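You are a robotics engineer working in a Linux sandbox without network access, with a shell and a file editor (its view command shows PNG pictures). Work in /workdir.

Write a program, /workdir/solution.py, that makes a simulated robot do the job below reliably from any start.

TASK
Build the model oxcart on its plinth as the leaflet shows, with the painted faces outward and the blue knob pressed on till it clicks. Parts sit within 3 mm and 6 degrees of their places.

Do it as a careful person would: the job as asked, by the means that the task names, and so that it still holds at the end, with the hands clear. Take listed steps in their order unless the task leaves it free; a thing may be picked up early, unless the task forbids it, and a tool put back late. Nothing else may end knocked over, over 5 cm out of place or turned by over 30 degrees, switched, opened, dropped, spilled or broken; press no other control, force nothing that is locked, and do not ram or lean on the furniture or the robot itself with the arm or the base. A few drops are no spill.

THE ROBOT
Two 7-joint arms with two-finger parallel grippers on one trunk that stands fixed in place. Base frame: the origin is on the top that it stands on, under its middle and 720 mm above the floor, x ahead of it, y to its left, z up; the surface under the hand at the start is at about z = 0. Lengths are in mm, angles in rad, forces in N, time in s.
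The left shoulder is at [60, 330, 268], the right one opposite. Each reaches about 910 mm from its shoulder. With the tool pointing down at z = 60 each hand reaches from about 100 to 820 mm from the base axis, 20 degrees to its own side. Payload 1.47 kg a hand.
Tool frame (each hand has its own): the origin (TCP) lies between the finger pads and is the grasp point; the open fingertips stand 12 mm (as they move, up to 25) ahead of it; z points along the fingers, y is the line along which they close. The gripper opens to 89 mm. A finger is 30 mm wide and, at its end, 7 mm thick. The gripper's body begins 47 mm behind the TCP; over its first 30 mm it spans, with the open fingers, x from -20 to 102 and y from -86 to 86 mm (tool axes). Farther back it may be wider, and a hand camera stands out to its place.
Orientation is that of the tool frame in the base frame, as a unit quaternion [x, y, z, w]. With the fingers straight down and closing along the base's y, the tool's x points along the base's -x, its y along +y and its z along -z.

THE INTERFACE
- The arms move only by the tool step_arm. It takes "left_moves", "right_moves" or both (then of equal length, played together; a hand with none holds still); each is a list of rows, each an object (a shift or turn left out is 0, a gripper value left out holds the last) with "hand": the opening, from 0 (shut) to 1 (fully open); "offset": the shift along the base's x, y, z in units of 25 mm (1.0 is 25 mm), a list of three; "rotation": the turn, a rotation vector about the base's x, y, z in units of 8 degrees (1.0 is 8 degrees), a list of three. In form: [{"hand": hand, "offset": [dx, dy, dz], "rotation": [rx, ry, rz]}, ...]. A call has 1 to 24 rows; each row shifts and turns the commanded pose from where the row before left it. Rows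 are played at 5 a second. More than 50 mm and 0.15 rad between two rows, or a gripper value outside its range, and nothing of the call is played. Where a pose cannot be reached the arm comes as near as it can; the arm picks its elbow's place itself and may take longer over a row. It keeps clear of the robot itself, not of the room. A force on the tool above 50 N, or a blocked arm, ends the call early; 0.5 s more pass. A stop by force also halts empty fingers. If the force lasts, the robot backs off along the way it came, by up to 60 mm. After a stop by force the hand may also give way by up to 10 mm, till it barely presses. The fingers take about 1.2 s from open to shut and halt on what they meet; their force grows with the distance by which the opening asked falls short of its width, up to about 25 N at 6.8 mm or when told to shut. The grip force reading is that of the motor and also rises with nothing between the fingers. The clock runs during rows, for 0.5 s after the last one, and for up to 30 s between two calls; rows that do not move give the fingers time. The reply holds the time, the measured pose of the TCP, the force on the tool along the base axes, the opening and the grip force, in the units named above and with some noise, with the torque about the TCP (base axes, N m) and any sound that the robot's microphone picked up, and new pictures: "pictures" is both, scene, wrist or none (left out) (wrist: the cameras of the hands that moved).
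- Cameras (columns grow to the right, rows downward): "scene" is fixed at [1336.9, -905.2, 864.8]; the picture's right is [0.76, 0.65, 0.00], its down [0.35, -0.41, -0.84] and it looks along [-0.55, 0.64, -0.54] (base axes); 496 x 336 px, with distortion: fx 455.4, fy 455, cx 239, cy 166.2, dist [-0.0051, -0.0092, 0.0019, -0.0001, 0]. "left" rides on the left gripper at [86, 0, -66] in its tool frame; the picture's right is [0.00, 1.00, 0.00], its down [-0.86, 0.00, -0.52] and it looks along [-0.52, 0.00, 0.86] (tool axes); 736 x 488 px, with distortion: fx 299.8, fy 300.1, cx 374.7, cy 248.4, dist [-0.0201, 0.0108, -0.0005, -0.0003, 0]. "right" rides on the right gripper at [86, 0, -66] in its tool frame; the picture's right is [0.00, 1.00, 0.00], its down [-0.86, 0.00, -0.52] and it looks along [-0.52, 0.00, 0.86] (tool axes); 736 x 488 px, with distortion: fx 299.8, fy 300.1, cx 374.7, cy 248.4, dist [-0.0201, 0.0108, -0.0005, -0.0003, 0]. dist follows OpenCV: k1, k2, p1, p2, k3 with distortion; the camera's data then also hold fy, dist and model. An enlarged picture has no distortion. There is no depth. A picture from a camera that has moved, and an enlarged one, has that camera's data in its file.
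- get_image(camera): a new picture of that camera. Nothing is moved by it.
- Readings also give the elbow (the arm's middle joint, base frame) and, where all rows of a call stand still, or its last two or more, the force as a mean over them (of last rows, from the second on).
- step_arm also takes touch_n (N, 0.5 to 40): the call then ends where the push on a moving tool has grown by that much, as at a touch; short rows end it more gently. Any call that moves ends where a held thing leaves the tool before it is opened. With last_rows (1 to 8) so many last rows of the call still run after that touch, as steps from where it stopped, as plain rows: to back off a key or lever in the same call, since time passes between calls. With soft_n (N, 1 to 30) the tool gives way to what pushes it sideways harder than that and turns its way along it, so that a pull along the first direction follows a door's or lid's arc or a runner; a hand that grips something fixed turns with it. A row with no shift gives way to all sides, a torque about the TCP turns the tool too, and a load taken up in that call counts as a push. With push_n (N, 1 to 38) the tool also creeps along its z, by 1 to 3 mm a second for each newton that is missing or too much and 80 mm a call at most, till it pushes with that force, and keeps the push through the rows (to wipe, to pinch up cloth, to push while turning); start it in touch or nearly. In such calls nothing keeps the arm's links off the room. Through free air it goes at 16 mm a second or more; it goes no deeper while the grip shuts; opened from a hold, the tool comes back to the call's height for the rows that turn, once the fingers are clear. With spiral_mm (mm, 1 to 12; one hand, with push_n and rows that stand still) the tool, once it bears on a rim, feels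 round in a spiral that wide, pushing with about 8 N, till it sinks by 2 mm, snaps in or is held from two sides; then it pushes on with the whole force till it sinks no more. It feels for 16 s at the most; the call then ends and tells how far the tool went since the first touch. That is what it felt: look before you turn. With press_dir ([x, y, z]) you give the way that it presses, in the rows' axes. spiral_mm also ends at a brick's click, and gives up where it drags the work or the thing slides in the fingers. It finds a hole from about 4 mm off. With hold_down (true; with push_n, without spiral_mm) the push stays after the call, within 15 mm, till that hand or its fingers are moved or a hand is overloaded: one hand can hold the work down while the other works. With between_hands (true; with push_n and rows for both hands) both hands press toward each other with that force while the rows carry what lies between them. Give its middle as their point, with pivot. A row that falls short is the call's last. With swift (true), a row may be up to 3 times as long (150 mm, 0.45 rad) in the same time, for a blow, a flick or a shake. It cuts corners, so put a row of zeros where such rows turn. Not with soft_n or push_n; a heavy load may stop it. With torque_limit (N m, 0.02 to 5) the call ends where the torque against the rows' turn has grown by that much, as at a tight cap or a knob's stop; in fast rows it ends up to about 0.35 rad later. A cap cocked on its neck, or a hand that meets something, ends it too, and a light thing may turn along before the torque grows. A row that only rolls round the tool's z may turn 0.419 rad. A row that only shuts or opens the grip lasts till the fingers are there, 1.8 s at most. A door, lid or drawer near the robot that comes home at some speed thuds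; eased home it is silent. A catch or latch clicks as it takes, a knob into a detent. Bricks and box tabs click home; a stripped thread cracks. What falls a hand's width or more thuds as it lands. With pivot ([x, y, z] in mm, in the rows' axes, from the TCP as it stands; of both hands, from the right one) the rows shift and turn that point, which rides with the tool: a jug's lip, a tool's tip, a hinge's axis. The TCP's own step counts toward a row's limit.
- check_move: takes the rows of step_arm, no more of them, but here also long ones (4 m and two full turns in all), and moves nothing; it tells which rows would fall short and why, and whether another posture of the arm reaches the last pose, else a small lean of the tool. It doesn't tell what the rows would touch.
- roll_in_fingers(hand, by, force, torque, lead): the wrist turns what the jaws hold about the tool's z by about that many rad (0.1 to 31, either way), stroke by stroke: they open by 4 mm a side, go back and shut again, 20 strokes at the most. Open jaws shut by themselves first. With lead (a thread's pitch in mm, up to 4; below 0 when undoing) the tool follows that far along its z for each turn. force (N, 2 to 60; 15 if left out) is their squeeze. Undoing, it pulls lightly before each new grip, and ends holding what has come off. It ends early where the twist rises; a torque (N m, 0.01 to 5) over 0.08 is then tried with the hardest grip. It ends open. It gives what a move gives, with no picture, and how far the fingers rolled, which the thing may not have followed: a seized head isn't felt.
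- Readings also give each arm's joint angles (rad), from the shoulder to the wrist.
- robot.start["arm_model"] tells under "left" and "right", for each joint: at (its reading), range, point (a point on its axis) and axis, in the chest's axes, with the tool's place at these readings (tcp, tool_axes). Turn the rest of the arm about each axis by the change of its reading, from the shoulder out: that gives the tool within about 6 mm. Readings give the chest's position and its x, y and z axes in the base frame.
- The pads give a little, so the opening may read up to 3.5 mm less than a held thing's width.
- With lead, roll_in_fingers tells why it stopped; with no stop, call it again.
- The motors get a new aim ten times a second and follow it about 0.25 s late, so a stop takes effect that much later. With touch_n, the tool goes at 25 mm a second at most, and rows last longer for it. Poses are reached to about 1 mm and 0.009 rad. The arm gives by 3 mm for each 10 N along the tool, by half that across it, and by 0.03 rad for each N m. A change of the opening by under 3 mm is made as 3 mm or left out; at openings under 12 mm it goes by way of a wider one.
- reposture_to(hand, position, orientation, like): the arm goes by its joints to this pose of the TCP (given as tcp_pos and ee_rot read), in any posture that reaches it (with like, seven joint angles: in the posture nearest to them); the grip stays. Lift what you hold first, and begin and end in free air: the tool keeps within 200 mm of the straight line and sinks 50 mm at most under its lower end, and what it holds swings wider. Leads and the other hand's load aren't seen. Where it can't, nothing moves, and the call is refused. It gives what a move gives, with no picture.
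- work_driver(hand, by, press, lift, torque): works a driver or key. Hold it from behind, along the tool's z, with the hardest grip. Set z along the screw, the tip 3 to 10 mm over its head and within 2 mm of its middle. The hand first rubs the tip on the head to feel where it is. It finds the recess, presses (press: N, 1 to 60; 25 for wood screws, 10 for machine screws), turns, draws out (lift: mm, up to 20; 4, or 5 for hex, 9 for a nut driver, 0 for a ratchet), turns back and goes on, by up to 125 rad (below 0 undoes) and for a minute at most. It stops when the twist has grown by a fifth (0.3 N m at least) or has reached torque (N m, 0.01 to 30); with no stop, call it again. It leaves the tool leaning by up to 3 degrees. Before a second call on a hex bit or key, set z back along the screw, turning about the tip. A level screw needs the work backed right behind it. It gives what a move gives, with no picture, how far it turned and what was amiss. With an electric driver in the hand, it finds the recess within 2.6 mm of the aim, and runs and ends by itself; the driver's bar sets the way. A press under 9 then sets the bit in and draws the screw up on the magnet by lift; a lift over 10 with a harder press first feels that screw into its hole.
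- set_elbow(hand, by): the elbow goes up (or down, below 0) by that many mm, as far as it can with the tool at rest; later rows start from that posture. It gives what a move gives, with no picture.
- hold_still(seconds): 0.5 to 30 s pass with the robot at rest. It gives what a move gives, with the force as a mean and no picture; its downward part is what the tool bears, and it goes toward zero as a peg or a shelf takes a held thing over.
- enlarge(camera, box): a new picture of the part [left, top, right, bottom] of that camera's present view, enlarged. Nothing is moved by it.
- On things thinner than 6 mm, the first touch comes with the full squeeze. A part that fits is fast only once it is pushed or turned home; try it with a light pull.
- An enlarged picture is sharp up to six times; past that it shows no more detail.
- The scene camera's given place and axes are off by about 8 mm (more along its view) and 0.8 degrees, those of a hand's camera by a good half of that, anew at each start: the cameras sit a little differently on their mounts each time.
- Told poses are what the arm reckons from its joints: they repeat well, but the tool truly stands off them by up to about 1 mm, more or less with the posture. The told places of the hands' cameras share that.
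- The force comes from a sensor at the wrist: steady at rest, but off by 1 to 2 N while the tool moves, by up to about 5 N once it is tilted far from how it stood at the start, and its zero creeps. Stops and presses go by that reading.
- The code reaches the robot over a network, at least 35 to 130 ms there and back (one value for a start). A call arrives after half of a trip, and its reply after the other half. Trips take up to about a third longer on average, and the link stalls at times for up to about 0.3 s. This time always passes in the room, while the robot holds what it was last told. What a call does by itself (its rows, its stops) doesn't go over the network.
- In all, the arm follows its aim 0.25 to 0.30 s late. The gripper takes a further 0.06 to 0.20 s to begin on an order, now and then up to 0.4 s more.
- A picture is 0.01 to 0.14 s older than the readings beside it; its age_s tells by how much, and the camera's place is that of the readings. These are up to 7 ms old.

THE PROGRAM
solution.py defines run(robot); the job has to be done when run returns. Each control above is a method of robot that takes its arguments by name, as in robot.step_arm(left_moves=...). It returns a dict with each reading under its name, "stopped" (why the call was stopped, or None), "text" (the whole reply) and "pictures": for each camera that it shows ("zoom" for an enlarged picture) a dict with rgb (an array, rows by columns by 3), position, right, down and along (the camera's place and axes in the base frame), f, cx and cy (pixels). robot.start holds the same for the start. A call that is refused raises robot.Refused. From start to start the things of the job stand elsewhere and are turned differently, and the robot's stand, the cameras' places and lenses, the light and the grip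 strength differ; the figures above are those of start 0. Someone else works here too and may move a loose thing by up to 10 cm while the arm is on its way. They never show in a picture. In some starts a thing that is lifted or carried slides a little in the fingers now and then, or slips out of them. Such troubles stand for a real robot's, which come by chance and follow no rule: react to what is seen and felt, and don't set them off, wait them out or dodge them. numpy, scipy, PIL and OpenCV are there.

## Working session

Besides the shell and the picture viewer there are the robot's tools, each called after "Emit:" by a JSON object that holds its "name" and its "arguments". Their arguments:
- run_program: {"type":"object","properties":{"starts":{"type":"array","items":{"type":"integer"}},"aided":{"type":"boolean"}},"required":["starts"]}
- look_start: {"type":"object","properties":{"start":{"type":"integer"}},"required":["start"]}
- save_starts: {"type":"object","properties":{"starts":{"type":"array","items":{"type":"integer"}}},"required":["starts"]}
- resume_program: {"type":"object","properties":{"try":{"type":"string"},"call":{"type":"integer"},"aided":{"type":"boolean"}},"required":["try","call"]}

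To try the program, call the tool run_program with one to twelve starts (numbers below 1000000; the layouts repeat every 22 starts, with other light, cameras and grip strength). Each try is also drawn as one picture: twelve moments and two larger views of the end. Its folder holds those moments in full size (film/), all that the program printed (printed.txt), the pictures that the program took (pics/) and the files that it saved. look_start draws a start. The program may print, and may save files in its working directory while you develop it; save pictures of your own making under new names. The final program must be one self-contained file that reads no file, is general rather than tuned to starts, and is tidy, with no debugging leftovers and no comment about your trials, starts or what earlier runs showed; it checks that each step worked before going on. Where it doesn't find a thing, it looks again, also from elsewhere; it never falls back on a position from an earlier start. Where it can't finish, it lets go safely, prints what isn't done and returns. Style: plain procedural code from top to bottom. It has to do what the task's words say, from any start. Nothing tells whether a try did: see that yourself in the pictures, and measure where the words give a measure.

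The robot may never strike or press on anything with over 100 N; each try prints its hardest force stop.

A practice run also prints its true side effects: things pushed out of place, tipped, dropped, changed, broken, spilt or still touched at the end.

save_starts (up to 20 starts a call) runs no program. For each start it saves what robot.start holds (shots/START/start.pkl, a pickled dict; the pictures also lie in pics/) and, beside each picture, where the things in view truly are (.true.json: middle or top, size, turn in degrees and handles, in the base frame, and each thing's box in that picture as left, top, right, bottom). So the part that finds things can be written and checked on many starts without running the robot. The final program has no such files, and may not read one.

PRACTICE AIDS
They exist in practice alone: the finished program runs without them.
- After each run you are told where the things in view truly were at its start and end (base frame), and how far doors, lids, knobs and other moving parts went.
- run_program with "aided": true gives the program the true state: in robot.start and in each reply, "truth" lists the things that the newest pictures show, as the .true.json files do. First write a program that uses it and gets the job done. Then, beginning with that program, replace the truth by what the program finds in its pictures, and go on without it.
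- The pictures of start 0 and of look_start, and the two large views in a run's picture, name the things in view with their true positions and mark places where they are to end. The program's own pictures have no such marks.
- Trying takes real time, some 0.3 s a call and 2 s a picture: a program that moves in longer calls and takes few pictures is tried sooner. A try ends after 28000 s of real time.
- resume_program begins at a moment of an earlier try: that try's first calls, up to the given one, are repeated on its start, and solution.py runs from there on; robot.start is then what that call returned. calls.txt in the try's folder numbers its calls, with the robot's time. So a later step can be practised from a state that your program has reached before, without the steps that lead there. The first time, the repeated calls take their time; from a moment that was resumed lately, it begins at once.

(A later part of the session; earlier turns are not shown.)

```bash
cd /workdir; ls; wc -l src/*.py; ls dev; ls runs | tail -30
```

```text
dev
pics
runs
shots
solution.py
src
start0
   160 src/a_geometry.py
    86 src/b_shapes.py
   105 src/c_vision.py
   145 src/d_fit.py
   244 src/e_find.py
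   327 src/f_arm.py
   141 src/g_look.py
   199 src/h_plan.py
   264 src/i_job.py
   138 src/j_floor.py
    47 src/k_knob.py
    88 src/z_run.py
  1944 total
ba.py
build.py
cal4.py
dv.py
e1.py
e2.py
e3.py
e4.py
e5.py
e6.py
ed.py
fake.py
fit2.py
fitdim.py
geo.py
ld.py
ld2.py
lg
lm.py
mont.py
om.py
ortho.py
parts0.py
parts1.py
py
sol.py
soldev.py
st004.pkl
st005.pkl
st2.pkl
t1.py
t10.py
t11.py
t12.py
t13.py
t14.py
t2.py
t3.py
t4.py
t5.py
t6.py
t7.py
t8.py
t9.py
truth.py
vw.py
wrap.py
x1.py
xlib.py
006_start4
006_start7
006_start9
007_start0
008_start0
009_start0
010_start0
011_start0
012_start0
013_start0
014_start0
015_start0
016_start0
017_start0
018_start0
019_start0
020_start1
020_start3
020_start4
021_start1
022_start10
022_start13
022_start14
022_start19
022_start2
022_start3
022_start5
022_start6
022_start7
022_start9
```

```bash
cd /workdir; cat src/a_geometry.py src/b_shapes.py
```

```text
"""Builds the model oxcart on its plinth, in the order of the leaflet.

Lengths are in mm and poses are 4 x 4 matrices in the base frame. Every part is described by a few
convex solids. The same description serves to find the part in the hand cameras' pictures, to
measure how it lies in the fingers, and to keep the hands clear of it.
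"""
import functools
import itertools

import cv2
import numpy as np
from scipy.spatial import ConvexHull
from scipy.spatial.distance import cdist
from scipy.spatial.transform import Rotation

X, Y, Z = np.eye(3)
HANDS = ("left", "right")
PAINTS = ["unseen", "mark", "red", "blue", "yellow", "green", "wood", "brass", "black", "paper", "dark", "tray", "table", "room"]
STATE = {}


# ---------------------------------------------------------------- poses

def shift(x=0.0, y=0.0, z=0.0):
    pose = np.eye(4)
    pose[:3, 3] = x, y, z
    return pose


def twist(step):
    """The pose of a shift (first three numbers) and a rotation vector (last three)."""
    pose = shift(*step[:3])
    pose[:3, :3] = cv2.Rodrigues(np.array(step[3:], float))[0]
    return pose


def untwist(pose):
    return np.r_[pose[:3, 3], Rotation.from_matrix(pose[:3, :3]).as_rotvec()]


def turn(axis, degrees):
    return twist(np.r_[0, 0, 0, axis * np.radians(degrees)])


def inverse(pose):
    back = np.eye(4)
    back[:3, :3] = pose[:3, :3].T
    back[:3, 3] = -pose[:3, 3] @ pose[:3, :3]
    return back


def carry(pose, points):
    return points @ pose[:3, :3].T + pose[:3, 3]


def unit(vectors):
    return vectors / np.maximum(np.linalg.norm(vectors, axis=-1, keepdims=True), 1e-9)


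def dot(a, b):
    return (a * b).sum(-1)


# ---------------------------------------------------------------- solids

def box(xs, ys, zs, paint, bevel=0.0):
    """A box between the given bounds; a single number stands for minus to plus that number."""
    spans = [span if np.ndim(span) else (-span, span) for span in (xs, ys, zs)]
    return dict(corners=np.array(list(itertools.product(*spans)), float), paint=paint, bevel=bevel)


def lathe(axis, at, profile, paint, sides=20):
    """A round solid about the x, y or z axis (0, 1, 2) with a profile of (height, radius) pairs."""
    angles = np.arange(sides) * 2 * np.pi / sides
    ring = np.c_[np.cos(angles), np.sin(angles)] * (1 + (np.pi / sides) ** 2 / 3)
    corners = np.concatenate([np.c_[radius * ring, np.full(sides, height)] for height, radius in profile])
    return dict(corners=np.roll(corners, axis + 1, axis=1) + at, paint=paint, bevel=0.0)


def prism(half, outline, paint):
    """A solid that is 2 * half thick along x, with an outline of (y, z) pairs."""
    return dict(corners=np.array([(x, y, z) for y, z in outline for x in (-half, half)], float), paint=paint, bevel=0.0)


def peg(x, y, foot, tip, radius, chamfer):
    shoulder = tip - chamfer * np.sign(tip - foot)
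    return lathe(2, (x, y, 0), [(foot, radius), (shoulder, radius), (tip, radius - chamfer)], "wood")


def disc(axis, at, radius, paint="mark", sides=16):
    """A round mark on a face, such as the mouth of a hole."""
    return dict(lathe(axis, at, [(-0.05, radius), (0.05, radius)], paint, sides), flat=True)


def hull_edges(hull, spacing):
    """Points along the edges of one solid, with the edge's direction and the two faces beside it."""
    rows = []
    for face, neighbours in enumerate(hull.neighbors):
        for slot, other in enumerate(neighbours):
            first, second = hull.equations[[face, other], :3]
            start, end = hull.points[np.delete(hull.simplices[face], slot)]
            length = np.linalg.norm(end - start)
            if other < face or first @ second > 0.9999 or length < 0.3:
                continue
            count = int(np.ceil(length / spacing - 0.2)) or 1
            for share in (np.arange(count) + 0.5) / count:
                rows.append(np.r_[start + share * (end - start), (end - start) / length, first, second])
    return np.array(rows)


def hull_skin(hull, spacing):
    """Points spread evenly over the faces of one solid, with their normals."""
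    triangles = hull.points[hull.simplices]
    areas = np.linalg.norm(np.cross(triangles[:, 1] - triangles[:, 0], triangles[:, 2] - triangles[:, 0]), axis=1) / 2
    count = int(areas.sum() / spacing ** 2) + 1
    faces = np.searchsorted(np.cumsum(areas), (np.arange(count) + 0.5) / count * areas.sum())
    shares = np.random.default_rng(0).dirichlet(np.ones(3), count)
    return np.c_[np.einsum("ij,ijk->ik", shares, triangles[faces]), hull.equations[faces, :3]]


def spread_out(skin):
    """Skin points in such an order that the first so many of them always cover the shape evenly."""
    places, order, gaps = skin[:, :6] * (1, 1, 1, 20, 20, 20), [0], np.inf
    while len(order) < min(len(skin), 1200):
        gaps = np.minimum(gaps, np.linalg.norm(places - places[order[-1]], axis=1))
        order.append(gaps.argmax())
    return skin[order]


def depth_inside(shape, points):
    """How far each point lies outside the shape (a lower bound); below zero inside it."""
    gaps = points @ shape["planes"][:, :3].T + shape["planes"][:, 3]
    return np.maximum.reduceat(gaps, shape["first_plane"], axis=1).min(1)


def make_shape(solids, spacing=2.5):
    """All that the program needs to know of a rigid thing made of these solids."""
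    planes, edges, skin = [], [], np.zeros((0, 7))
    for solid in solids:
        hull = ConvexHull(solid["corners"])
        paint, flat = PAINTS.index(solid["paint"]), solid.get("flat", False)
        rows = hull_edges(hull, spacing)
        edges.append(np.c_[rows, np.tile([solid["bevel"], paint, flat], (len(rows), 1))])
        if flat:
            skin[(skin[:, :3] @ hull.equations[:, :3].T + hull.equations[:, 3]).max(1) < 0.3, 6] = paint
        else:
            planes.append(hull.equations[np.unique(hull.equations.round(3), axis=0, return_index=True)[1]])
            rows = hull_skin(hull, spacing * 1.3)
            skin = np.r_[skin, np.c_[rows, np.full(len(rows), paint)]]
    edges = np.concatenate(edges)
    corners = np.concatenate([solid["corners"] for solid in solids])
    centre = (corners.min(0) + corners.max(0)) / 2
    shape = dict(planes=np.concatenate(planes), first_plane=np.cumsum([0] + [len(p) for p in planes[:-1]]),
                 solids=solids, corners=corners, centre=centre, radius=np.linalg.norm(corners - centre, axis=1).max())
    buried = [depth_inside(shape, edges[:, :3] + 0.4 * edges[:, a:a + 3] + lean * edges[:, b:b + 3]) < 0
              for a, b, lean in ((6, 9, -0.3), (9, 6, -0.3), (6, 9, 0.4))]
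    seam = (buried[0] | buried[1]) & ~buried[2] & (edges[:, 14] == 0) & (dot(edges[:, 6:9], edges[:, 9:12]) < 0.5)
    skin = skin[depth_inside(shape, skin[:, :3] + 0.3 * skin[:, 3:6]) > 0]
    cloud = np.concatenate([corners, edges[:, :3], skin[:, :3]])
    return dict(shape, edges=edges[~seam], skin=spread_out(skin), cloud=cloud[np.unique((cloud / spacing).round(), axis=0, return_index=True)[1]])


# ---------------------------------------------------------------- the kit

SIGNS = (1, -1)
QUARTERS = list(itertools.product(SIGNS, SIGNS))
YOKE_HALF = [[(8.9, 0), (23.8, 0), (27.9, 7.7), (8.9, 7.6)], [(16.7, 7.6), (27.9, 7.7), (40, 11.8), (40, 24.4), (16.7, 21.6)],
             [(40, 11.8), (52, 7.8), (57.8, 20.5), (40, 24.4)], [(52, 7.8), (56.2, 0), (65.6, 0), (67.7, 25.1), (57.8, 20.5)]]
SOLIDS = dict(
    plinth=[box(130, 100, (0, 14.5), "dark", 2.2), box((-60.7, -39.3), 25.6, (14.5, 61), "dark", 1.7),
            box((74.4, 89.8), 11.9, (14.5, 66.4), "dark", 1.7)] + [peg(-50, s * 16, 61, 73, 4, 1.6) for s in SIGNS],
    chassis=[box(11, 54, 11, "red"), box((11, 188), 8, (-4.5, 10.6), "red", 1.6), peg(176.1, 0, 10.6, 36.1, 4, 1.6)]
    + [solid for s in SIGNS for solid in (lathe(1, (0, 0, 0), [(s * 54, 8), (s * 97.1, 8), (s * 99.1, 6)], "wood"),
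                                          peg(0, s * 30, 11, 20.6, 4, 1.55), disc(2, (0, s * 16, 11), 4.1),
                                          disc(2, (0, s * 87, 7.8), 2.5))],
    wheel=[lathe(1, (0, 0, 0), [(-5.7, 55), (5.7, 55)], "black", 48), disc(1, (0, -5.7, 0), 53.6, "red", 48),
           disc(1, (0, 5.7, 0), 53.6, "unseen", 48), lathe(1, (0, 0, 0), [(-11.5, 14), (-5.7, 14)], "red"),
           lathe(1, (0, 0, 0), [(5.7, 14), (12.5, 14)], "yellow"), disc(1, (0, 12.5, 0), 8.3), disc(1, (0, -11.5, 0), 8.3)],
    pin=[lathe(2, (0, 0, 0), [(0, 2.33), (19.6, 2.33)], "brass", 16),
         lathe(2, (0, 0, 0), [(19.6, 5.45), (21.3, 6.4), (37.5, 6.4), (40.5, 4)], "brass")],
    floor=[box(75.1, 52.1, (0, 10), "mark"), dict(box(75.1, 52.1, (9.95, 10.05), "wood"), flat=True)]
    + [disc(2, (a * 62, b * 44.5, 10), 3.6) for a, b in QUARTERS] + [disc(2, (0, s * 30, 10), 4) for s in SIGNS],
    side=[box(52, 3.8, (0, 51.3), "red", 1.3)]
    + [solid for s in SIGNS for solid in (box((s * 52, s * 71.7), 5, (0, 57.2), "blue", 1.3),
                                          box((s * 52, s * 58.55), (-10.2, -5), (0, 57), "blue", 1.3),
                                          box((s * 65.5, s * 71.7), (-10.2, -5), (0, 57), "blue", 1.3),
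                                          peg(s * 62, 0, 57.2, 69.4, 3.6, 1.4), peg(s * 62, 0, 0, -9.5, 3.5, 1.4))],
    gate=[box(38.7, 3.2, (0, 56.8), "red", 1.75)],
    sack=[lathe(2, (0, 0, 0), [(0, 18.9), (6.4, 24), (43.3, 24), (48.6, 21.1), (60.3, 9.4)], "wood", 24),
          lathe(2, (0, 0, 0), [(60.3, 10), (62.8, 10)], "green"), lathe(2, (0, 0, 0), [(62.8, 9), (74, 14.7)], "wood")],
    bar=[box(8, 53.9, (0, 11.5), "yellow")] + [disc(2, (0, s * 44.5, 11.5), 3.85) for s in SIGNS],
    yoke=[box(7.7, 16.7, (7.6, 21.6), "green"), disc(2, (0, 0, 21.6), 4.3)]
    + [prism(7.7, [(s * y, z) for y, z in piece], "green") for s in SIGNS for piece in YOKE_HALF],
    knob=[lathe(2, (0, 0, 0), [(0, 9.1), (15.1, 9.1), (20.6, 4)], "blue")],
    body_tray=[box((-86.7, 223.1), (-54, 226), (0, 7.9), "tray", 0.8), box((-86.7, -79.8), (-54, 226), (7.9, 29.5), "tray", 0.8)]
    + [box((s * 45.7 - 4, s * 45.7 + 4), 45.2, (7.9, 16), "wood", 1) for s in SIGNS]
    + [lathe(2, (3.3 + a * 62, 130.75 + b * 25, 0), [(7.9, 9.4), (20, 9.4)], "wood") for a, b in QUARTERS]
    + [box((a * 50 - 6.7, a * 50 + 43.5), (203.8 + b * 3.5, 203.8 + b * 9.6), (7.9, 19.7), "wood", 1) for a, b in QUARTERS],
    wheel_tray=[box((-47.2, 262.9), 140, (0, 7.8), "tray", 1), box((-47.2, -40.2), 140, (7.8, 29.5), "tray", 1),
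                box((140, 148.1), 20, (7.8, 21.6), "wood", 1)]
    + [box((76.7, 147.9), (a * 85 + b * 6.5, a * 85 + b * 12.2), (7.8, 23.5), "wood", 1) for a, b in QUARTERS]
    + [lathe(2, (228.1, s * 85, 0), [(7.8, 8.4), (31.8, 8.4)], "wood") for s in SIGNS],
    leaflet=[dict(corners=np.array([(x, s * half, z) for x, z in profile for s in SIGNS]), paint=paint, bevel=0.0) for half, profile, paint in (
        (210.0, ((0, 4), (-2, 3), (-152.6, 256.7), (-150.6, 257.7)), "paper"), (200.0, ((-6, 0), (-155, 0), (-155, 250)), "unseen"))],
    tables=[dict(box((-800, 0), 550, 0.05, "table"), flat=True), box((-620, 30), (566, 700), (40, 81), "unseen"),
            box((-260, -170), (610, 700), (81, 150), "unseen"), box((-620, 0), (665, 700), (81, 380), "unseen")],
    fingers=[solid for s in SIGNS for solid in (
        box(14.9, (s * 44.5, s * 46.8), (-25.9, 11), "black"), box(15.2, (s * 46.8, s * 52.2), (-28.4, 12.6), "black"),
        box(7.5, (s * 52.2, s * 58.35), (-28.4, -0.3), "black"),
        prism(18, [(s * y, z) for y, z in ((46.5, -33), (50.5, -27), (59.5, -26), (78, -47), (70, -58), (44.5, -49))], "unseen"))])
HALF_TURN = turn(Z, 180)
HOLDERS = dict(
    wheel_tray=[("chassis", shift(0, 0, 26.8)), ("wheel", shift(112.3, 85, 63)), ("wheel", shift(112.3, -85, 63) @ HALF_TURN)],
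    body_tray=[("floor", shift(0.35, 0.7, 16)), ("side", shift(3.3, 105.7, 20.2) @ HALF_TURN), ("side", shift(3.3, 155.8, 20.2)),
               ("gate", shift(-31.6, 203.8, 8)), ("gate", shift(68.4, 203.8, 8))])
SOLIDS.update({"full_" + tray: SOLIDS[tray] + [dict(solid, corners=carry(place, solid["corners"])) for kind, place in parts for solid in SOLIDS[kind]]
               for tray, parts in HOLDERS.items()})


@functools.lru_cache(None)
def shape_of(kind):
    return make_shape(SOLIDS[kind], 10.0 if kind == "tables" else 5.0 if kind.endswith(("plinth", "leaflet", "tray")) else 2.5)


def tip_ahead(width):
    """How far the fingertips stand ahead of the TCP at this opening."""
    return np.sqrt(55 ** 2 - (width / 2 - 9) ** 2) - 30


@functools.lru_cache(None)
def hand_shape(width, with_camera=True):
    """The gripper in the tool frame, at an opening in whole mm."""
    half, tip = width / 2, tip_ahead(width)
    swing = np.arcsin((half - 9) / 55) + 0.5
    knuckle = (35 + 55 * np.sin(swing), -91 + 55 * np.cos(swing))
    solids = [box(23, 53, (-85, -46), "unseen"), box(38, 52, (-150, -85), "unseen"), box((-57, -22), 20, (-120, -77), "unseen"),
              lathe(2, (0, 0, 0), [(-250, 40), (-150, 40)], "unseen", 8)]
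    for profile in ([(84, -68), (102, -55), (114, -80), (86, -100)], [(86, -95), (114, -85), (60, -150), (38, -150), (38, -120)]) * with_camera:
        solids.append(dict(corners=np.array([(x, s * 22.0, z) for x, z in profile for s in SIGNS]), paint="unseen", bevel=0.0))
    for s in SIGNS:
        link = [(half + 2, tip - 45), (half + 14, tip - 39), (half + 32, tip - 57), (half + 26, tip - 68), (14, -80)]
        solids += [box(15.4, (s * half, s * (half + 7.8)), (tip - 45, tip), "unseen"),
                   box(9, (s * (half + 7), s * (half + 14)), (tip - 45, tip - 7), "unseen"),
                   prism(17, [(s * y, z) for y, z in link], "unseen"),
                   prism(9, [(s * y, z) for y, z in ((half + 26, tip - 56), knuckle, (40, -97), (30, -88))], "unseen")]
    return make_shape(solids, 7.0)
```

```bash
cd /workdir; cat src/c_vision.py src/d_fit.py
```

```text
# ---------------------------------------------------------------- pictures

CAMERA_AT = np.array([86.0, 0.0, -66.0])


def make_view(hand, picture, stances):
    """A picture without distortion, with how both hands stood when it was taken."""
    lens = np.array([[picture["f"], 0, picture["cx"] - 0.5], [0, picture.get("fy", picture["f"]), picture["cy"] - 0.5], [0, 0, 1]])
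    rgb = picture["rgb"]
    if "dist" in picture:
        maps = cv2.initUndistortRectifyMap(lens, np.array(picture["dist"]), None, lens, rgb.shape[1::-1], cv2.CV_32FC1)
        rgb = cv2.remap(rgb, *maps, cv2.INTER_LINEAR, borderMode=cv2.BORDER_REPLICATE)
    on_tool, axes = shift(*CAMERA_AT), np.c_[picture["right"], picture["down"], picture["along"]]
    on_tool[:3, :3] = stances[hand]["told"][:3, :3].T @ Rotation.from_matrix(axes).as_matrix()
    return dict(hand=hand, rgb=cv2.GaussianBlur(rgb.astype(np.float32), (0, 0), 0.7), lens=lens, stances=dict(stances), on_tool=on_tool)


def tool_pose(stance):
    """Where a tool truly stands: the told pose with the small error that the pictures reveal."""
    return stance["told"] @ twist(stance["error"]["step"])


def camera_pose(view):
    return tool_pose(view["stances"][view["hand"]]) @ view["on_tool"] @ twist(STATE["mounts"][view["hand"]]["step"])


def project(view, to_camera, points):
    """Pixels of points, given the pose of their frame in the camera's frame."""
    rays = points @ (view["lens"] @ to_camera[:3, :3]).T + view["lens"] @ to_camera[:3, 3]
    return rays[..., :2] / np.maximum(rays[..., 2:], 1.0)


def in_picture(view, pixels, margin=3):
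    rows, columns = view["rgb"].shape[:2]
    return (pixels > margin).all(-1) & (pixels[..., 0] < columns - margin) & (pixels[..., 1] < rows - margin)


def sample(image, pixels):
    pixels = pixels.astype(np.float32)
    return cv2.remap(image, pixels, None, cv2.INTER_LINEAR, borderMode=cv2.BORDER_REPLICATE)


def hidden(points, eye, blockers):
    """Which points cannot be seen from the eye for these (shape, pose) pairs."""
    covered = np.zeros(len(points), bool)
    lengths = np.linalg.norm(eye - points, axis=1)
    rays = (eye - points) / lengths[:, None]
    for shape, pose in blockers:
        to_centre = carry(pose, shape["centre"]) - points
        nearest = np.clip(dot(to_centre, rays), 0, lengths)[:, None] * rays
        near = np.flatnonzero(~covered & (np.linalg.norm(to_centre - nearest, axis=1) < shape["radius"]))
        if len(near):
            normals = pose[:3, :3] @ shape["planes"][:, :3].T
            gaps = (points[near] - pose[:3, 3]) @ normals + shape["planes"][:, 3] + 0.15
            rates = rays[near] @ normals
            crossings = -gaps / np.where(np.abs(rates) < 1e-9, 1e-9, rates)
            enter = np.maximum.reduceat(np.where(rates < -1e-9, crossings, 0.3), shape["first_plane"], axis=1)
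            leave = np.minimum.reduceat(np.where(rates >= -1e-9, crossings, 1e9), shape["first_plane"], axis=1)
            covered[near] = (np.maximum(enter, 0.3) < np.minimum(leave, lengths[near, None])).any(1)
    return covered


def outline(shape, pose, view, blockers):
    """The points of a shape's edges that a view shows, and for each the direction across the edge."""
    to_camera = inverse(camera_pose(view)) @ pose
    eye = inverse(to_camera)[:3, 3]
    edges = shape["edges"]
    sight = unit(eye - edges[:, :3])
    first, second = dot(sight, edges[:, 6:9]), dot(sight, edges[:, 9:12])
    rim = (first > 0) != (second > 0)
    crease = (np.minimum(first, second) > 0.15) & (dot(edges[:, 6:9], edges[:, 9:12]) < 0.75) & (edges[:, 14] == 0)
    keep = (rim | crease) & (edges[:, 13] > 0)
    edges, rim, sight = edges[keep], rim[keep], sight[keep]
    middle = unit(edges[:, 6:9] + edges[:, 9:12])
    across = unit(np.cross(edges[:, 3:6], sight))
    across *= np.where(dot(across, middle) < 0, -1, 1)[:, None]
    rounding = np.where(rim[:, None], across, middle) - middle / np.maximum(dot(middle, edges[:, 6:9]), 0.3)[:, None]
    points = edges[:, :3] + edges[:, 12:13] * rounding
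    keep = np.flatnonzero(in_picture(view, project(view, to_camera, points)))
    keep = keep[~hidden(carry(pose, edges[keep, :3]), carry(pose, eye), [(shape, pose)] + blockers)]
    return dict(points=points[keep], across=across[keep], along=edges[keep, 3:6], rim=rim[keep],
                paint=edges[keep, 13].astype(int), pixel=np.linalg.norm(eye - points[keep], axis=1) / view["lens"][0, 0])


def find_edges(view, to_camera, line, reach):
    """For each outline point: how far off (mm) the likeliest edge of the picture lies, and how clear it is."""
    half = int(np.clip(2 * reach / np.median(line["pixel"]), 4, 60))
    steps = np.arange(-half - 6, half + 7) / 2
    probes = line["points"][:, None] + (line["pixel"][:, None] * steps)[..., None] * line["across"][:, None]
    aside = (1.2 * line["pixel"][:, None] * line["along"])[:, None]
    colours = sum(sample(view["rgb"], project(view, to_camera, probes + k * aside)) for k in (-1, 0, 1)) / 3
    chances = paint_chances()[line["paint"][:, None], colour_bins(view["hand"], colours)]
    inside, outside = (chances[:, :-12] + chances[:, 3:-9]) / 2, (chances[:, 12:] + chances[:, 9:-3]) / 2
    fitting = np.where(line["rim"][:, None], np.maximum(inside - outside, 0.3 * inside), 0.5 * np.minimum(inside, outside))
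    fitting = np.where(line["paint"][:, None] > 1, 0.1 + 0.9 * fitting, 0.4)
    slope = np.linalg.norm(colours[:, 6:-4] - colours[:, 4:-6], axis=2) / (colours[:, 5:-5].mean(2) + 40)
    before, here, after = slope[:, :-2], slope[:, 1:-1], slope[:, 2:]
    steps = steps[6:-6]
    worth = ((here > before) & (here >= after)) * np.minimum(here, 0.15) * fitting * np.exp(-5 * (steps / half) ** 2)
    best = np.arange(len(worth)), worth.argmax(1)
    finer = (before - after)[best] / np.minimum((before + after - 2 * here)[best], -1e-6) / 4
    clarity = np.clip((here[best] - 0.025) / 0.08, 0, 1) * (worth[best] > 0)
    return (steps[best[1]] + np.clip(finer, -0.5, 0.5)) * line["pixel"], clarity, fitting[best]


# ---------------------------------------------------------------- fitting things to pictures

def slack(shifts, degrees):
    """How far a pose may plausibly be off: mm along and degrees about the three axes."""
    return np.r_[np.broadcast_to(shifts, 3), np.radians(np.broadcast_to(degrees, 3))]


FREE, RESTING = slack(20, 20), slack((20, 20, 0.5), (0.4, 0.4, 20))
STANCE_SLACK, MOUNT_SLACK = slack(0.45, 0.08), slack((4, 4, 8), 0.5)
SPIN_AXIS = dict(wheel=Y, pin=Z, sack=Z, knob=Z)


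def seat(thing, parent, pose, play):
    """Ties a thing to its parent: None for the table, a hand's name, or another thing."""
    thing.update(parent=parent, seat=pose, step=np.zeros(6), slack=play)
    return thing


def step_frame(thing, stances=None):
    """The frame in which a thing's step from its seat counts: its parent's axes at its own origin."""
    parent = thing["parent"]
    if parent is None:
        frame = np.eye(4)
    elif isinstance(parent, str):
        frame = tool_pose((stances or STATE["stances"])[parent])
    else:
        frame = pose_of(parent, stances)
    return frame @ shift(*thing["seat"][:3, 3])


def pose_of(thing, stances=None):
    return step_frame(thing, stances) @ twist(thing["step"]) @ shift(*-thing["seat"][:3, 3]) @ thing["seat"]


def set_pose(thing, pose):
    """Puts a thing at a pose, keeping its seat."""
    thing["step"] = untwist(inverse(step_frame(thing)) @ pose @ inverse(thing["seat"]) @ shift(*thing["seat"][:3, 3]))
    return thing


def centre_of(thing):
    return carry(pose_of(thing), shape_of(thing["kind"])["centre"])


def root_of(thing):
    """The lowest of the things on which a thing sits."""
    return root_of(thing["parent"]) if isinstance(thing["parent"], dict) else thing


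def among(thing, things):
    return any(thing is member for member in things)


def blockers_in(view, but=None):
    """The shapes and poses of all that may hide something in this view."""
    stances = view["stances"]
    return ([(hand_shape(round(stance["width"]), hand != view["hand"]), tool_pose(stance)) for hand, stance in stances.items()]
            + [(shape_of(thing["kind"]), pose_of(thing, stances))
               for thing in STATE["things"] if thing is not but and not root_of(thing).get("lost")])


def seen_outline(thing, view):
    """The outline of a thing in a view, or None where it is too far off or too little of it shows."""
    pose, shape = pose_of(thing, view["stances"]), shape_of(thing["kind"])
    centre = carry(inverse(camera_pose(view)) @ pose, shape["centre"])
    if np.linalg.norm(centre) > 560 + shape["radius"] or np.linalg.norm(centre[:2]) > 1.5 * centre[2] + 1.8 * shape["radius"]:
        return None
    line = outline(shape, pose, view, [] if thing["kind"] == "fingers" else blockers_in(view, thing))
    return line if len(line["points"]) > 4 else None


def movers_of(thing, view):
    """Every unknown that moves a thing in a view: (unknown, frame of its step, sign)."""
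    stances = view["stances"]
    own = stances[view["hand"]]
    movers = [(STATE["mounts"][view["hand"]], camera_pose(view), -1), (own["error"], tool_pose(own), -1)]
    while isinstance(thing, dict):
        movers.append((thing, shift(*pose_of(thing, stances)[:3, 3] - step_frame(thing, stances)[:3, 3]) @ step_frame(thing, stances), 1))
        thing = thing["parent"]
    return movers + ([(stances[thing]["error"], tool_pose(stances[thing]), 1)] if thing else [])


def adjust(views, things, unknowns, reaches, more=()):
    """Moves the unknowns (things, tool errors, camera mounts) till the things' outlines lie on the pictures' edges.

    Each reach is how far (mm) one round looks for edges; more holds further (view, thing) pairs.
    Returns each unknown's remaining uncertainty.
    """
    columns = {id(unknown): slice(6 * i, 6 * i + 6) for i, unknown in enumerate(unknowns)}
    stiffness = np.concatenate([unknown["slack"] for unknown in unknowns]) ** -2
    for reach in reaches:
        matrix, pull = np.diag(stiffness), -stiffness * np.concatenate([unknown["step"] for unknown in unknowns])
        for view, thing in [*itertools.product(views, things), *more]:
            line = seen_outline(thing, view)
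            if line is None:
                continue
            pose = pose_of(thing, view["stances"])
            gaps, clarity, fitting = find_edges(view, inverse(camera_pose(view)) @ pose, line, reach)
            weights = clarity * fitting / ((1.5 * line["pixel"]) ** 2 + 0.25 ** 2)
            weights /= (1 + (gaps / np.maximum(reach / 4, 0.6 * line["pixel"])) ** 2) ** 1.5
            points, across = carry(pose, line["points"]), line["across"] @ pose[:3, :3].T
            slopes = []
            for unknown, frame, sign in movers_of(thing, view):
                if id(unknown) in columns:
                    rates = np.c_[across @ frame[:3, :3], np.cross(points - frame[:3, 3], across) @ frame[:3, :3]]
                    slopes.append((columns[id(unknown)], sign * rates))
            for rows, first in slopes:
                pull[rows] += first.T @ (weights * gaps)
                for others, second in slopes:
                    matrix[rows, others] += first.T @ (weights[:, None] * second)
        for unknown in unknowns:
            if unknown.get("kind") in SPIN_AXIS:
                spin = np.r_[0, 0, 0, (twist(unknown["step"]) @ unknown["seat"])[:3, :3] @ SPIN_AXIS[unknown["kind"]]]
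                matrix[columns[id(unknown)], columns[id(unknown)]] += 1e8 * np.outer(spin, spin)
        change = np.linalg.solve(matrix, pull)
        for unknown in unknowns:
            step, further = unknown["step"], change[columns[id(unknown)]]
            unknown["step"] = np.r_[step[:3] + further[:3], untwist(twist(further) @ twist(step))[3:]]
    return np.sqrt(np.diag(np.linalg.inv(matrix))).reshape(-1, 6)


def errors_in(views):
    """The errors of the told tool poses that bear on these views, each once."""
    return list({id(stance["error"]): stance["error"] for view in views for stance in view["stances"].values()}.values())


def calibrate_on_fingers(views):
    """Finds how a camera sits on its hand from where the open fingers stand in all of its pictures."""
    view = dict(views[0], rgb=np.sort([np.minimum(view["rgb"], 120) for view in views], axis=0)[-3:].mean(0))
    fingers, mount = seat(dict(kind="fingers"), view["hand"], np.eye(4), FREE), STATE["mounts"][view["hand"]]
    line = seen_outline(fingers, view)
    points, across = line["points"][line["rim"]], line["across"][line["rim"]]
    light = np.log(view["rgb"].max(2) + 10)

    def contrast(offset):
        to_camera = inverse(view["on_tool"] @ shift(*offset))
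        inner, outer = (sample(light, project(view, to_camera, points[None] + k * across)) for k in (-1.5, 1.5))
        return np.minimum(outer - inner, 0.6).mean()

    offsets = list(itertools.product(np.arange(-15, 16, 1.5), np.arange(-15, 16, 1.5), np.arange(-27, 28, 3.0)))
    mount["step"] = np.r_[max(offsets, key=contrast), 0, 0, 0]
    adjust([view], [fingers], [mount], (2.5, 2, 1.5, 1, 1))
    return view, fingers
```

```bash
cd /workdir; cat src/e_find.py
```

```text
# ---------------------------------------------------------------- colours

TABLE_COLOUR = np.array([139.0, 87.0, 48.0])
# Paint, how common it is, then the mean and the spread of log(red / green), log(blue / green) and log brightness.
SHADES = [("table", 0.6, 0.51, -0.62, 4.0, 0.07, 0.1, 0.3), ("table", 4, 0.43, -0.53, 4.53, 0.04, 0.07, 0.15),
          ("tray", 0.5, 0.26, -0.28, 4.1, 0.06, 0.06, 0.3), ("tray", 1.2, 0.21, -0.27, 4.72, 0.03, 0.04, 0.17),
          ("dark", 0.2, 0.6, -0.45, 3.6, 0.07, 0.11, 0.3), ("dark", 0.5, 0.45, -0.26, 4.18, 0.06, 0.05, 0.17),
          ("dark", 0.3, 0.31, -0.18, 4.53, 0.06, 0.04, 0.2), ("room", 0.7, 0.66, -0.14, 4.27, 0.07, 0.05, 0.2),
          ("red", 0.7, 1.17, -0.44, 3.73, 0.22, 0.12, 0.3), ("red", 0.5, 0.88, -0.27, 4.39, 0.22, 0.1, 0.25),
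          ("blue", 0.3, 0.05, 0.2, 3.6, 0.15, 0.15, 0.46), ("blue", 0.7, -0.26, 0.4, 3.95, 0.14, 0.12, 0.35),
          ("yellow", 0.3, 0.38, -1.27, 4.3, 0.06, 0.28, 0.26), ("yellow", 0.7, 0.32, -1.1, 4.85, 0.05, 0.22, 0.17),
          ("green", 0.4, -0.3, -0.57, 3.9, 0.18, 0.1, 0.25), ("green", 0.6, -0.48, -0.52, 4.48, 0.14, 0.08, 0.2),
          ("wood", 0.5, 0.33, -0.5, 4.45, 0.06, 0.05, 0.24), ("wood", 1, 0.27, -0.46, 4.97, 0.04, 0.05, 0.17),
          ("brass", 0.25, 0.62, -1.2, 3.68, 0.08, 0.2, 0.2), ("brass", 0.25, 0.46, -0.84, 4.14, 0.08, 0.16, 0.27),
          ("black", 0.7, 0.18, -0.1, 3.55, 0.1, 0.09, 0.33), ("paper", 1, 0.1, -0.12, 5.25, 0.04, 0.04, 0.2)]
TINT_LOW, TINT_STEP, TINT_BINS = np.array([-1.0, -1.9, 2.4]), np.array([0.025, 0.025, 0.2]), (112, 112, 16)


@functools.lru_cache(None)
def paint_chances():
    """For each paint and each bin of colours, the chance that such a pixel shows that paint."""
    tints = TINT_LOW + TINT_STEP * (np.indices(TINT_BINS).reshape(3, -1).T + 0.5)
    chances = np.zeros((len(PAINTS), len(tints)), np.float32)
    for paint, weight, *numbers in SHADES:
        mean, spread = np.reshape(numbers, (2, 3))
        chances[PAINTS.index(paint)] += weight / spread.prod() * (1 + (((tints - mean) / spread) ** 2).sum(1) / 12) ** -7.5
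    chances /= chances.sum(0) + 0.1
    for paint, lookalike in (("red", "room"), ("brass", "yellow"), ("black", "blue")):
        chances[PAINTS.index(paint)] += 0.33 * chances[PAINTS.index(lookalike)]
    return chances


def tint_of(rgb):
    logs = np.log(rgb + 8)
    return np.stack([logs[..., 0] - logs[..., 1], logs[..., 2] - logs[..., 1], logs.mean(-1)], axis=-1)


def balance_colours(views):
    """Sets a camera's colour gains so that the table top has its usual colour."""
    spots = np.mgrid[250:700:8, -500:500:8, 0:1].reshape(3, -1).T
    pixels = [project(view, inverse(camera_pose(view)), spots) for view in views]
    colours = np.concatenate([sample(view["rgb"], at[None])[0][in_picture(view, at)] for view, at in zip(views, pixels)])
    gain = np.ones(3)
    for width in (0.25, 0.15, 0.15):
        like = (np.abs(tint_of(colours * gain) - tint_of(TABLE_COLOUR)) < (width, width, 0.7)).all(1)
        gain = TABLE_COLOUR / np.median(colours[like], axis=0)
    STATE["gains"][views[0]["hand"]] = gain.astype(np.float32)


def colour_bins(hand, rgb):
    cells = ((tint_of(rgb * STATE["gains"][hand]) - TINT_LOW) / TINT_STEP).astype(np.int32)
    return np.ravel_multi_index(np.moveaxis(cells, -1, 0), TINT_BINS, mode="clip").astype(np.int32)


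def tint_bins(view):
    if "bins" not in view:
        view["bins"] = colour_bins(view["hand"], view["rgb"])
    return view["bins"]


# ---------------------------------------------------------------- finding things

def table_area():
    """The lowest and the highest corner of the part of the table that lies before the robot."""
    return pose_of(STATE["tables"])[:2, 3] + np.array([(-560, -550), (5, 550)])


def known_scene(view, but=None):
    """The view with, for every third pixel, the depth of the nearest known thing and the paint it accounts for (255: any)."""
    rows, columns = (np.array(view["rgb"].shape[:2]) + 2) // 3
    rays = np.stack([*np.meshgrid(np.arange(columns) * 3 + 1, np.arange(rows) * 3 + 1), np.ones((rows, columns))], -1)
    rays = (rays @ np.linalg.inv(view["lens"]).T).astype(np.float32)
    depth, claimed = np.full((rows, columns), 1e4, np.float32), np.zeros((rows, columns), np.uint8)
    to_camera = inverse(camera_pose(view))
    for shape, pose in blockers_in(view, but):
        pose = to_camera @ pose
        solids = [solid for solid in shape["solids"] if not solid.get("flat")]
        for solid, planes in zip(solids, np.split(shape["planes"], shape["first_plane"][1:])):
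            pixels = project(view, pose, solid["corners"]) / 3
            (left, top), (right, bottom) = np.clip([pixels.min(0), pixels.max(0) + 1], 0, (columns, rows)).astype(int)
            if left == right or top == bottom or carry(pose, solid["corners"])[:, 2].max() < 5:
                continue
            normals = pose[:3, :3] @ planes[:, :3].T
            rates = rays[top:bottom, left:right] @ normals.astype(np.float32) + np.float32(1e-12)
            crossings = (pose[:3, 3] @ normals - planes[:, 3]).astype(np.float32) / rates
            enter, leave = np.where(rates < 0, crossings, 0).max(2), np.where(rates > 0, crossings, 1e4).min(2)
            nearer = (enter < leave) & (enter < depth[top:bottom, left:right])
            depth[top:bottom, left:right][nearer] = enter[nearer]
            claimed[top:bottom, left:right][nearer] = PAINTS.index(solid["paint"]) if solid["paint"] in ("tray", "dark") else 255
    return dict(view, bins=tint_bins(view), to_camera=to_camera, depth=depth, claimed=cv2.dilate(claimed, np.ones((3, 3))))


def paint_evidence(scene, points, paints):
    """From -1 to 1: whether the picture shows these paints at these points; 0 where it cannot tell."""
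    pixels = project(scene, scene["to_camera"], points)
    distance = points @ scene["to_camera"][2, :3] + scene["to_camera"][2, 3]
    shown = in_picture(scene, pixels, 1) & (distance > 20) & (distance < 620)
    columns, rows = np.moveaxis(np.where(shown[..., None], pixels + 0.5, 0).astype(np.int32), -1, 0)
    shown &= scene["depth"][rows // 3, columns // 3] > distance - 4
    evidence = np.minimum(3 * paint_chances()[paints, scene["bins"][rows, columns]] - 1, 1)
    claimed = scene["claimed"][rows // 3, columns // 3]
    return np.where(((claimed == 255) | (claimed == paints)) & (evidence > 0), 0.25, 1) * evidence * shown, shown


def merit(shape, poses, scenes, count):
    """How well each of these poses of a shape explains the colours in the pictures."""
    skin = shape["skin"][(shape["skin"][:, 6] > 1) & ((shape["skin"][:, 3:6] @ poses[:, 2, :3].T).max(1) > -0.8)][:count]
    turns = poses[:, :3, :3].transpose(0, 2, 1)
    points, normals = skin[:, :3] @ turns + poses[:, None, :3, 3], skin[:, 3:6] @ turns
    total = np.zeros(len(poses))
    for scene in scenes:
        facing = np.maximum(dot(unit(inverse(scene["to_camera"])[:3, 3] - points), normals), 0)
        total += (facing * paint_evidence(scene, points, skin[:, 6].astype(int))[0]).mean(1)
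    return 4 * total / len(scenes)


def moved_poses(pose, frame, steps):
    """A pose moved by each of the steps, which count in the given frame."""
    moves = np.tile(np.eye(4), (len(steps), 1, 1))
    moves[:, :3, :3], moves[:, :3, 3] = Rotation.from_rotvec(steps[:, 3:]).as_matrix(), steps[:, :3]
    return frame @ moves @ inverse(frame) @ pose


def best_pose_near(shape, pose, frame, spread, scenes, rounds=8):
    """Searches about a pose, in ever narrower random steps, for the one that best explains the colours."""
    mean, width = np.zeros(6), spread
    for _ in range(rounds):
        steps = mean + width * STATE["dice"].normal(size=(120, 6))
        merits = merit(shape, moved_poses(pose, frame, steps), scenes, 120 + 2 * int(shape["radius"])) - 0.002 * ((steps / spread) ** 2).sum(1)
        best = np.argsort(-merits)[:14]
        mean, width = steps[best].mean(0), 0.35 * width + 0.75 * steps[best].std(0)
    return merits[best].mean(), moved_poses(pose, frame, mean[None])[0]


def agreement(thing, views):
    """The shares of a thing's outline and of its paint that the views bear out, and how many of its points they show."""
    edges, paints = [], []
    for view in views:
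        line = seen_outline(thing, view)
        if line is None:
            continue
        pose, camera = pose_of(thing, view["stances"]), camera_pose(view)
        gaps, clarity, _ = find_edges(view, inverse(camera) @ pose, line, 2.0)
        edges += list((np.minimum(2 * clarity, 1) * (np.abs(gaps) < 0.5 + line["pixel"]))[line["rim"]])
        skin = shape_of(thing["kind"])["skin"][:400]
        points = carry(pose, skin[:, :3])
        pixels = project(view, inverse(camera), points)
        facing = dot(unit(camera[:3, 3] - points), skin[:, 3:6] @ pose[:3, :3].T) > 0.3
        keep = np.flatnonzero(facing & (skin[:, 6] > 1) & in_picture(view, pixels))
        keep = keep[~hidden(points[keep], camera[:3, 3], blockers_in(view, thing) + [(shape_of(thing["kind"]), pose)])]
        columns, rows = (pixels[keep] + 0.5).astype(int).T
        paints += list(paint_chances()[skin[keep, 6].astype(int), tint_bins(view)[rows, columns]])
    return sum(edges) / (len(edges) + 3), sum(paints) / (len(paints) + 3), len(edges)


def ground_level(spot):
    """The height of the table, tray, plinth or cart floor under a spot."""
    level = 0.0
    for thing in STATE["things"]:
        if thing["kind"] in ("plinth", "body_tray", "wheel_tray", "floor"):
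            corners, pose = SOLIDS[thing["kind"]][0]["corners"], pose_of(thing)
            inside = carry(inverse(pose), np.r_[spot[:2], pose[2, 3]])[:2]
            if (inside > corners.min(0)[:2]).all() and (inside < corners.max(0)[:2]).all():
                level = max(level, carry(pose, corners)[:, 2].mean() + np.ptp(corners[:, 2]) / 2)
    return level


def rests_of(kind):
    """The ways in which a thing can rest on level ground, as poses with its centre over the origin."""
    upright, on_end, on_flank, upended = np.eye(4), turn(X, 90), turn(Y, 90), turn(X, 180)
    turns = dict(wheel=[on_end, turn(X, -90), upright], pin=[upright, on_end], sack=[upright, on_end], knob=[upright, on_end],
                 chassis=[upright, upended], side=[on_end, turn(X, -90)], gate=[on_end, upright], bar=[upright, on_flank], yoke=[upright, on_flank, upended])
    rests = []
    for rest in turns.get(kind, [upright]):
        corners = carry(rest, shape_of(kind)["corners"])
        rests.append(shift(*-(corners.min(0) + corners.max(0))[:2] / 2, -corners[:, 2].min()) @ rest)
    return rests


def likely_spots(shape, scenes, area, heights, count):
    """The places in an area where most of a shape's chief paint shows that nothing known accounts for."""
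    paints = shape["skin"][:, 6].astype(int)
    size = np.sqrt(sum(ConvexHull(solid["corners"]).area for solid in shape["solids"] if not solid.get("flat"))) / 8
    cell = max(4.0, size / 4)
    grid = np.stack(np.meshgrid(*(np.arange(low, high, cell) for low, high in np.transpose(area)), heights, indexing="ij"), -1)
    votes, seen = np.zeros(grid.shape[:3]), np.zeros(grid.shape[:3])
    for scene in scenes:
        evidence, shown = paint_evidence(scene, grid, np.bincount(paints[paints > 1]).argmax())
        votes, seen = votes + np.maximum(evidence, 0), seen + shown
    votes = cv2.GaussianBlur(votes / (seen + 1.5), (0, 0), size / cell / 1.5).reshape(-1)
    grid, spots = grid.reshape(-1, 3), []
    while len(spots) < count and votes.max() > 0.01:
        spots.append(grid[votes.argmax()])
        votes[np.linalg.norm(grid - spots[-1], axis=1) < 2.5 * size] = 0
    return spots


def rough_guesses(kind, scenes, area, rests, anyhow):
    """Poses of a thing that roughly explain the colours in an area, best first: (merit, pose, its ground pose, scenes)."""
    shape, dice = shape_of(kind), STATE["dice"]
    heights = np.arange(8, 180, 12) if anyhow else np.unique([carry(rest, shape["centre"])[2].round() + 4 for rest in rests])
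    guesses = []
    for spot in likely_spots(shape, scenes, area, heights, 4 if shape["radius"] > 150 else 6):
        near = [scene for scene in scenes if in_picture(scene, project(scene, scene["to_camera"], spot), -shape["radius"] / 2)]
        starts = [(shift(*spot[:2], ground_level(spot)) @ rest, (1, 1, 0, 0, 0, 1), 250) for rest in rests]
        starts += [(shift(*spot - shape["centre"]), np.ones(6), 1000)] * bool(anyhow)
        for (pose, free, count), quarter in itertools.product(starts * bool(near), range(4)):
            steps = np.c_[dice.normal(0, 0.2 * shape["radius"] + 1, (count, 3)), dice.uniform(-np.pi, np.pi, (count, 2)),
                          (dice.random(count) + quarter - 2) * np.pi / 2] * free
            poses = moved_poses(pose, shift(*carry(pose, shape["centre"])), steps)
            merits = merit(shape, poses, near, 60 + int(shape["radius"])) * len(near) / (len(near) + 1)
            guesses.append((merits.max(), poses[merits.argmax()], not all(free), near))
    return sorted(guesses, key=lambda guess: -guess[0])


def likeness(thing, views):
    """From 0 to 1: how well the views bear out that a thing is where it is thought to be."""
    edges, paint, count = agreement(thing, views)
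    return edges * paint * count / (count + 30)


def search(kind, views, area, anyhow):
    """Candidates for a thing that is not yet known, at rest on the ground or lying anyhow: (score, thing), best first."""
    shape = shape_of(kind)
    large = shape["radius"] > 150
    guesses = []
    scenes = [known_scene(view) for view in views]
    for _, pose, grounded, near in rough_guesses(kind, scenes, area, rests_of(kind), anyhow)[:8]:
        tilt = 12 if not grounded else 0.3 if large else 4
        rise = 6 if not grounded else tilt / 3
        spread = slack((2 + shape["radius"] / 8,) * 2 + (rise,), (tilt, tilt, 10))
        worth, better = best_pose_near(shape, pose, shift(*carry(pose, shape["centre"])), spread, near)
        thing = seat(dict(kind=kind), None, pose, slack((50, 50, rise), (tilt, tilt, 50)) if grounded else FREE)
        guesses.append((worth * len(near) / (len(near) + 1), set_pose(thing, better)))
    guesses, found = [thing for _, thing in sorted(guesses, key=lambda guess: -guess[0])[:4]], []
    if guesses and kind == "plinth":
        guesses[1:] = [seat(dict(kind=kind), None, pose_of(guesses[0]) @ HALF_TURN, guesses[0]["slack"])]
    for thing in guesses[:2 if large else 4]:
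        adjust(views, [thing], [thing], [reach for reach in (30, 24, 18, 12, 9, 6, 4) if reach < shape["radius"] / 9] + [3, 2, 2])
        odd = 0.005 * ((thing["step"] / thing["slack"]) ** 2).sum() + 0.08 * (pose_of(thing)[2, 2] < 0.8)
        found.append((likeness(thing, views) - odd, thing))
    return sorted(found, key=lambda pair: -pair[0])
```

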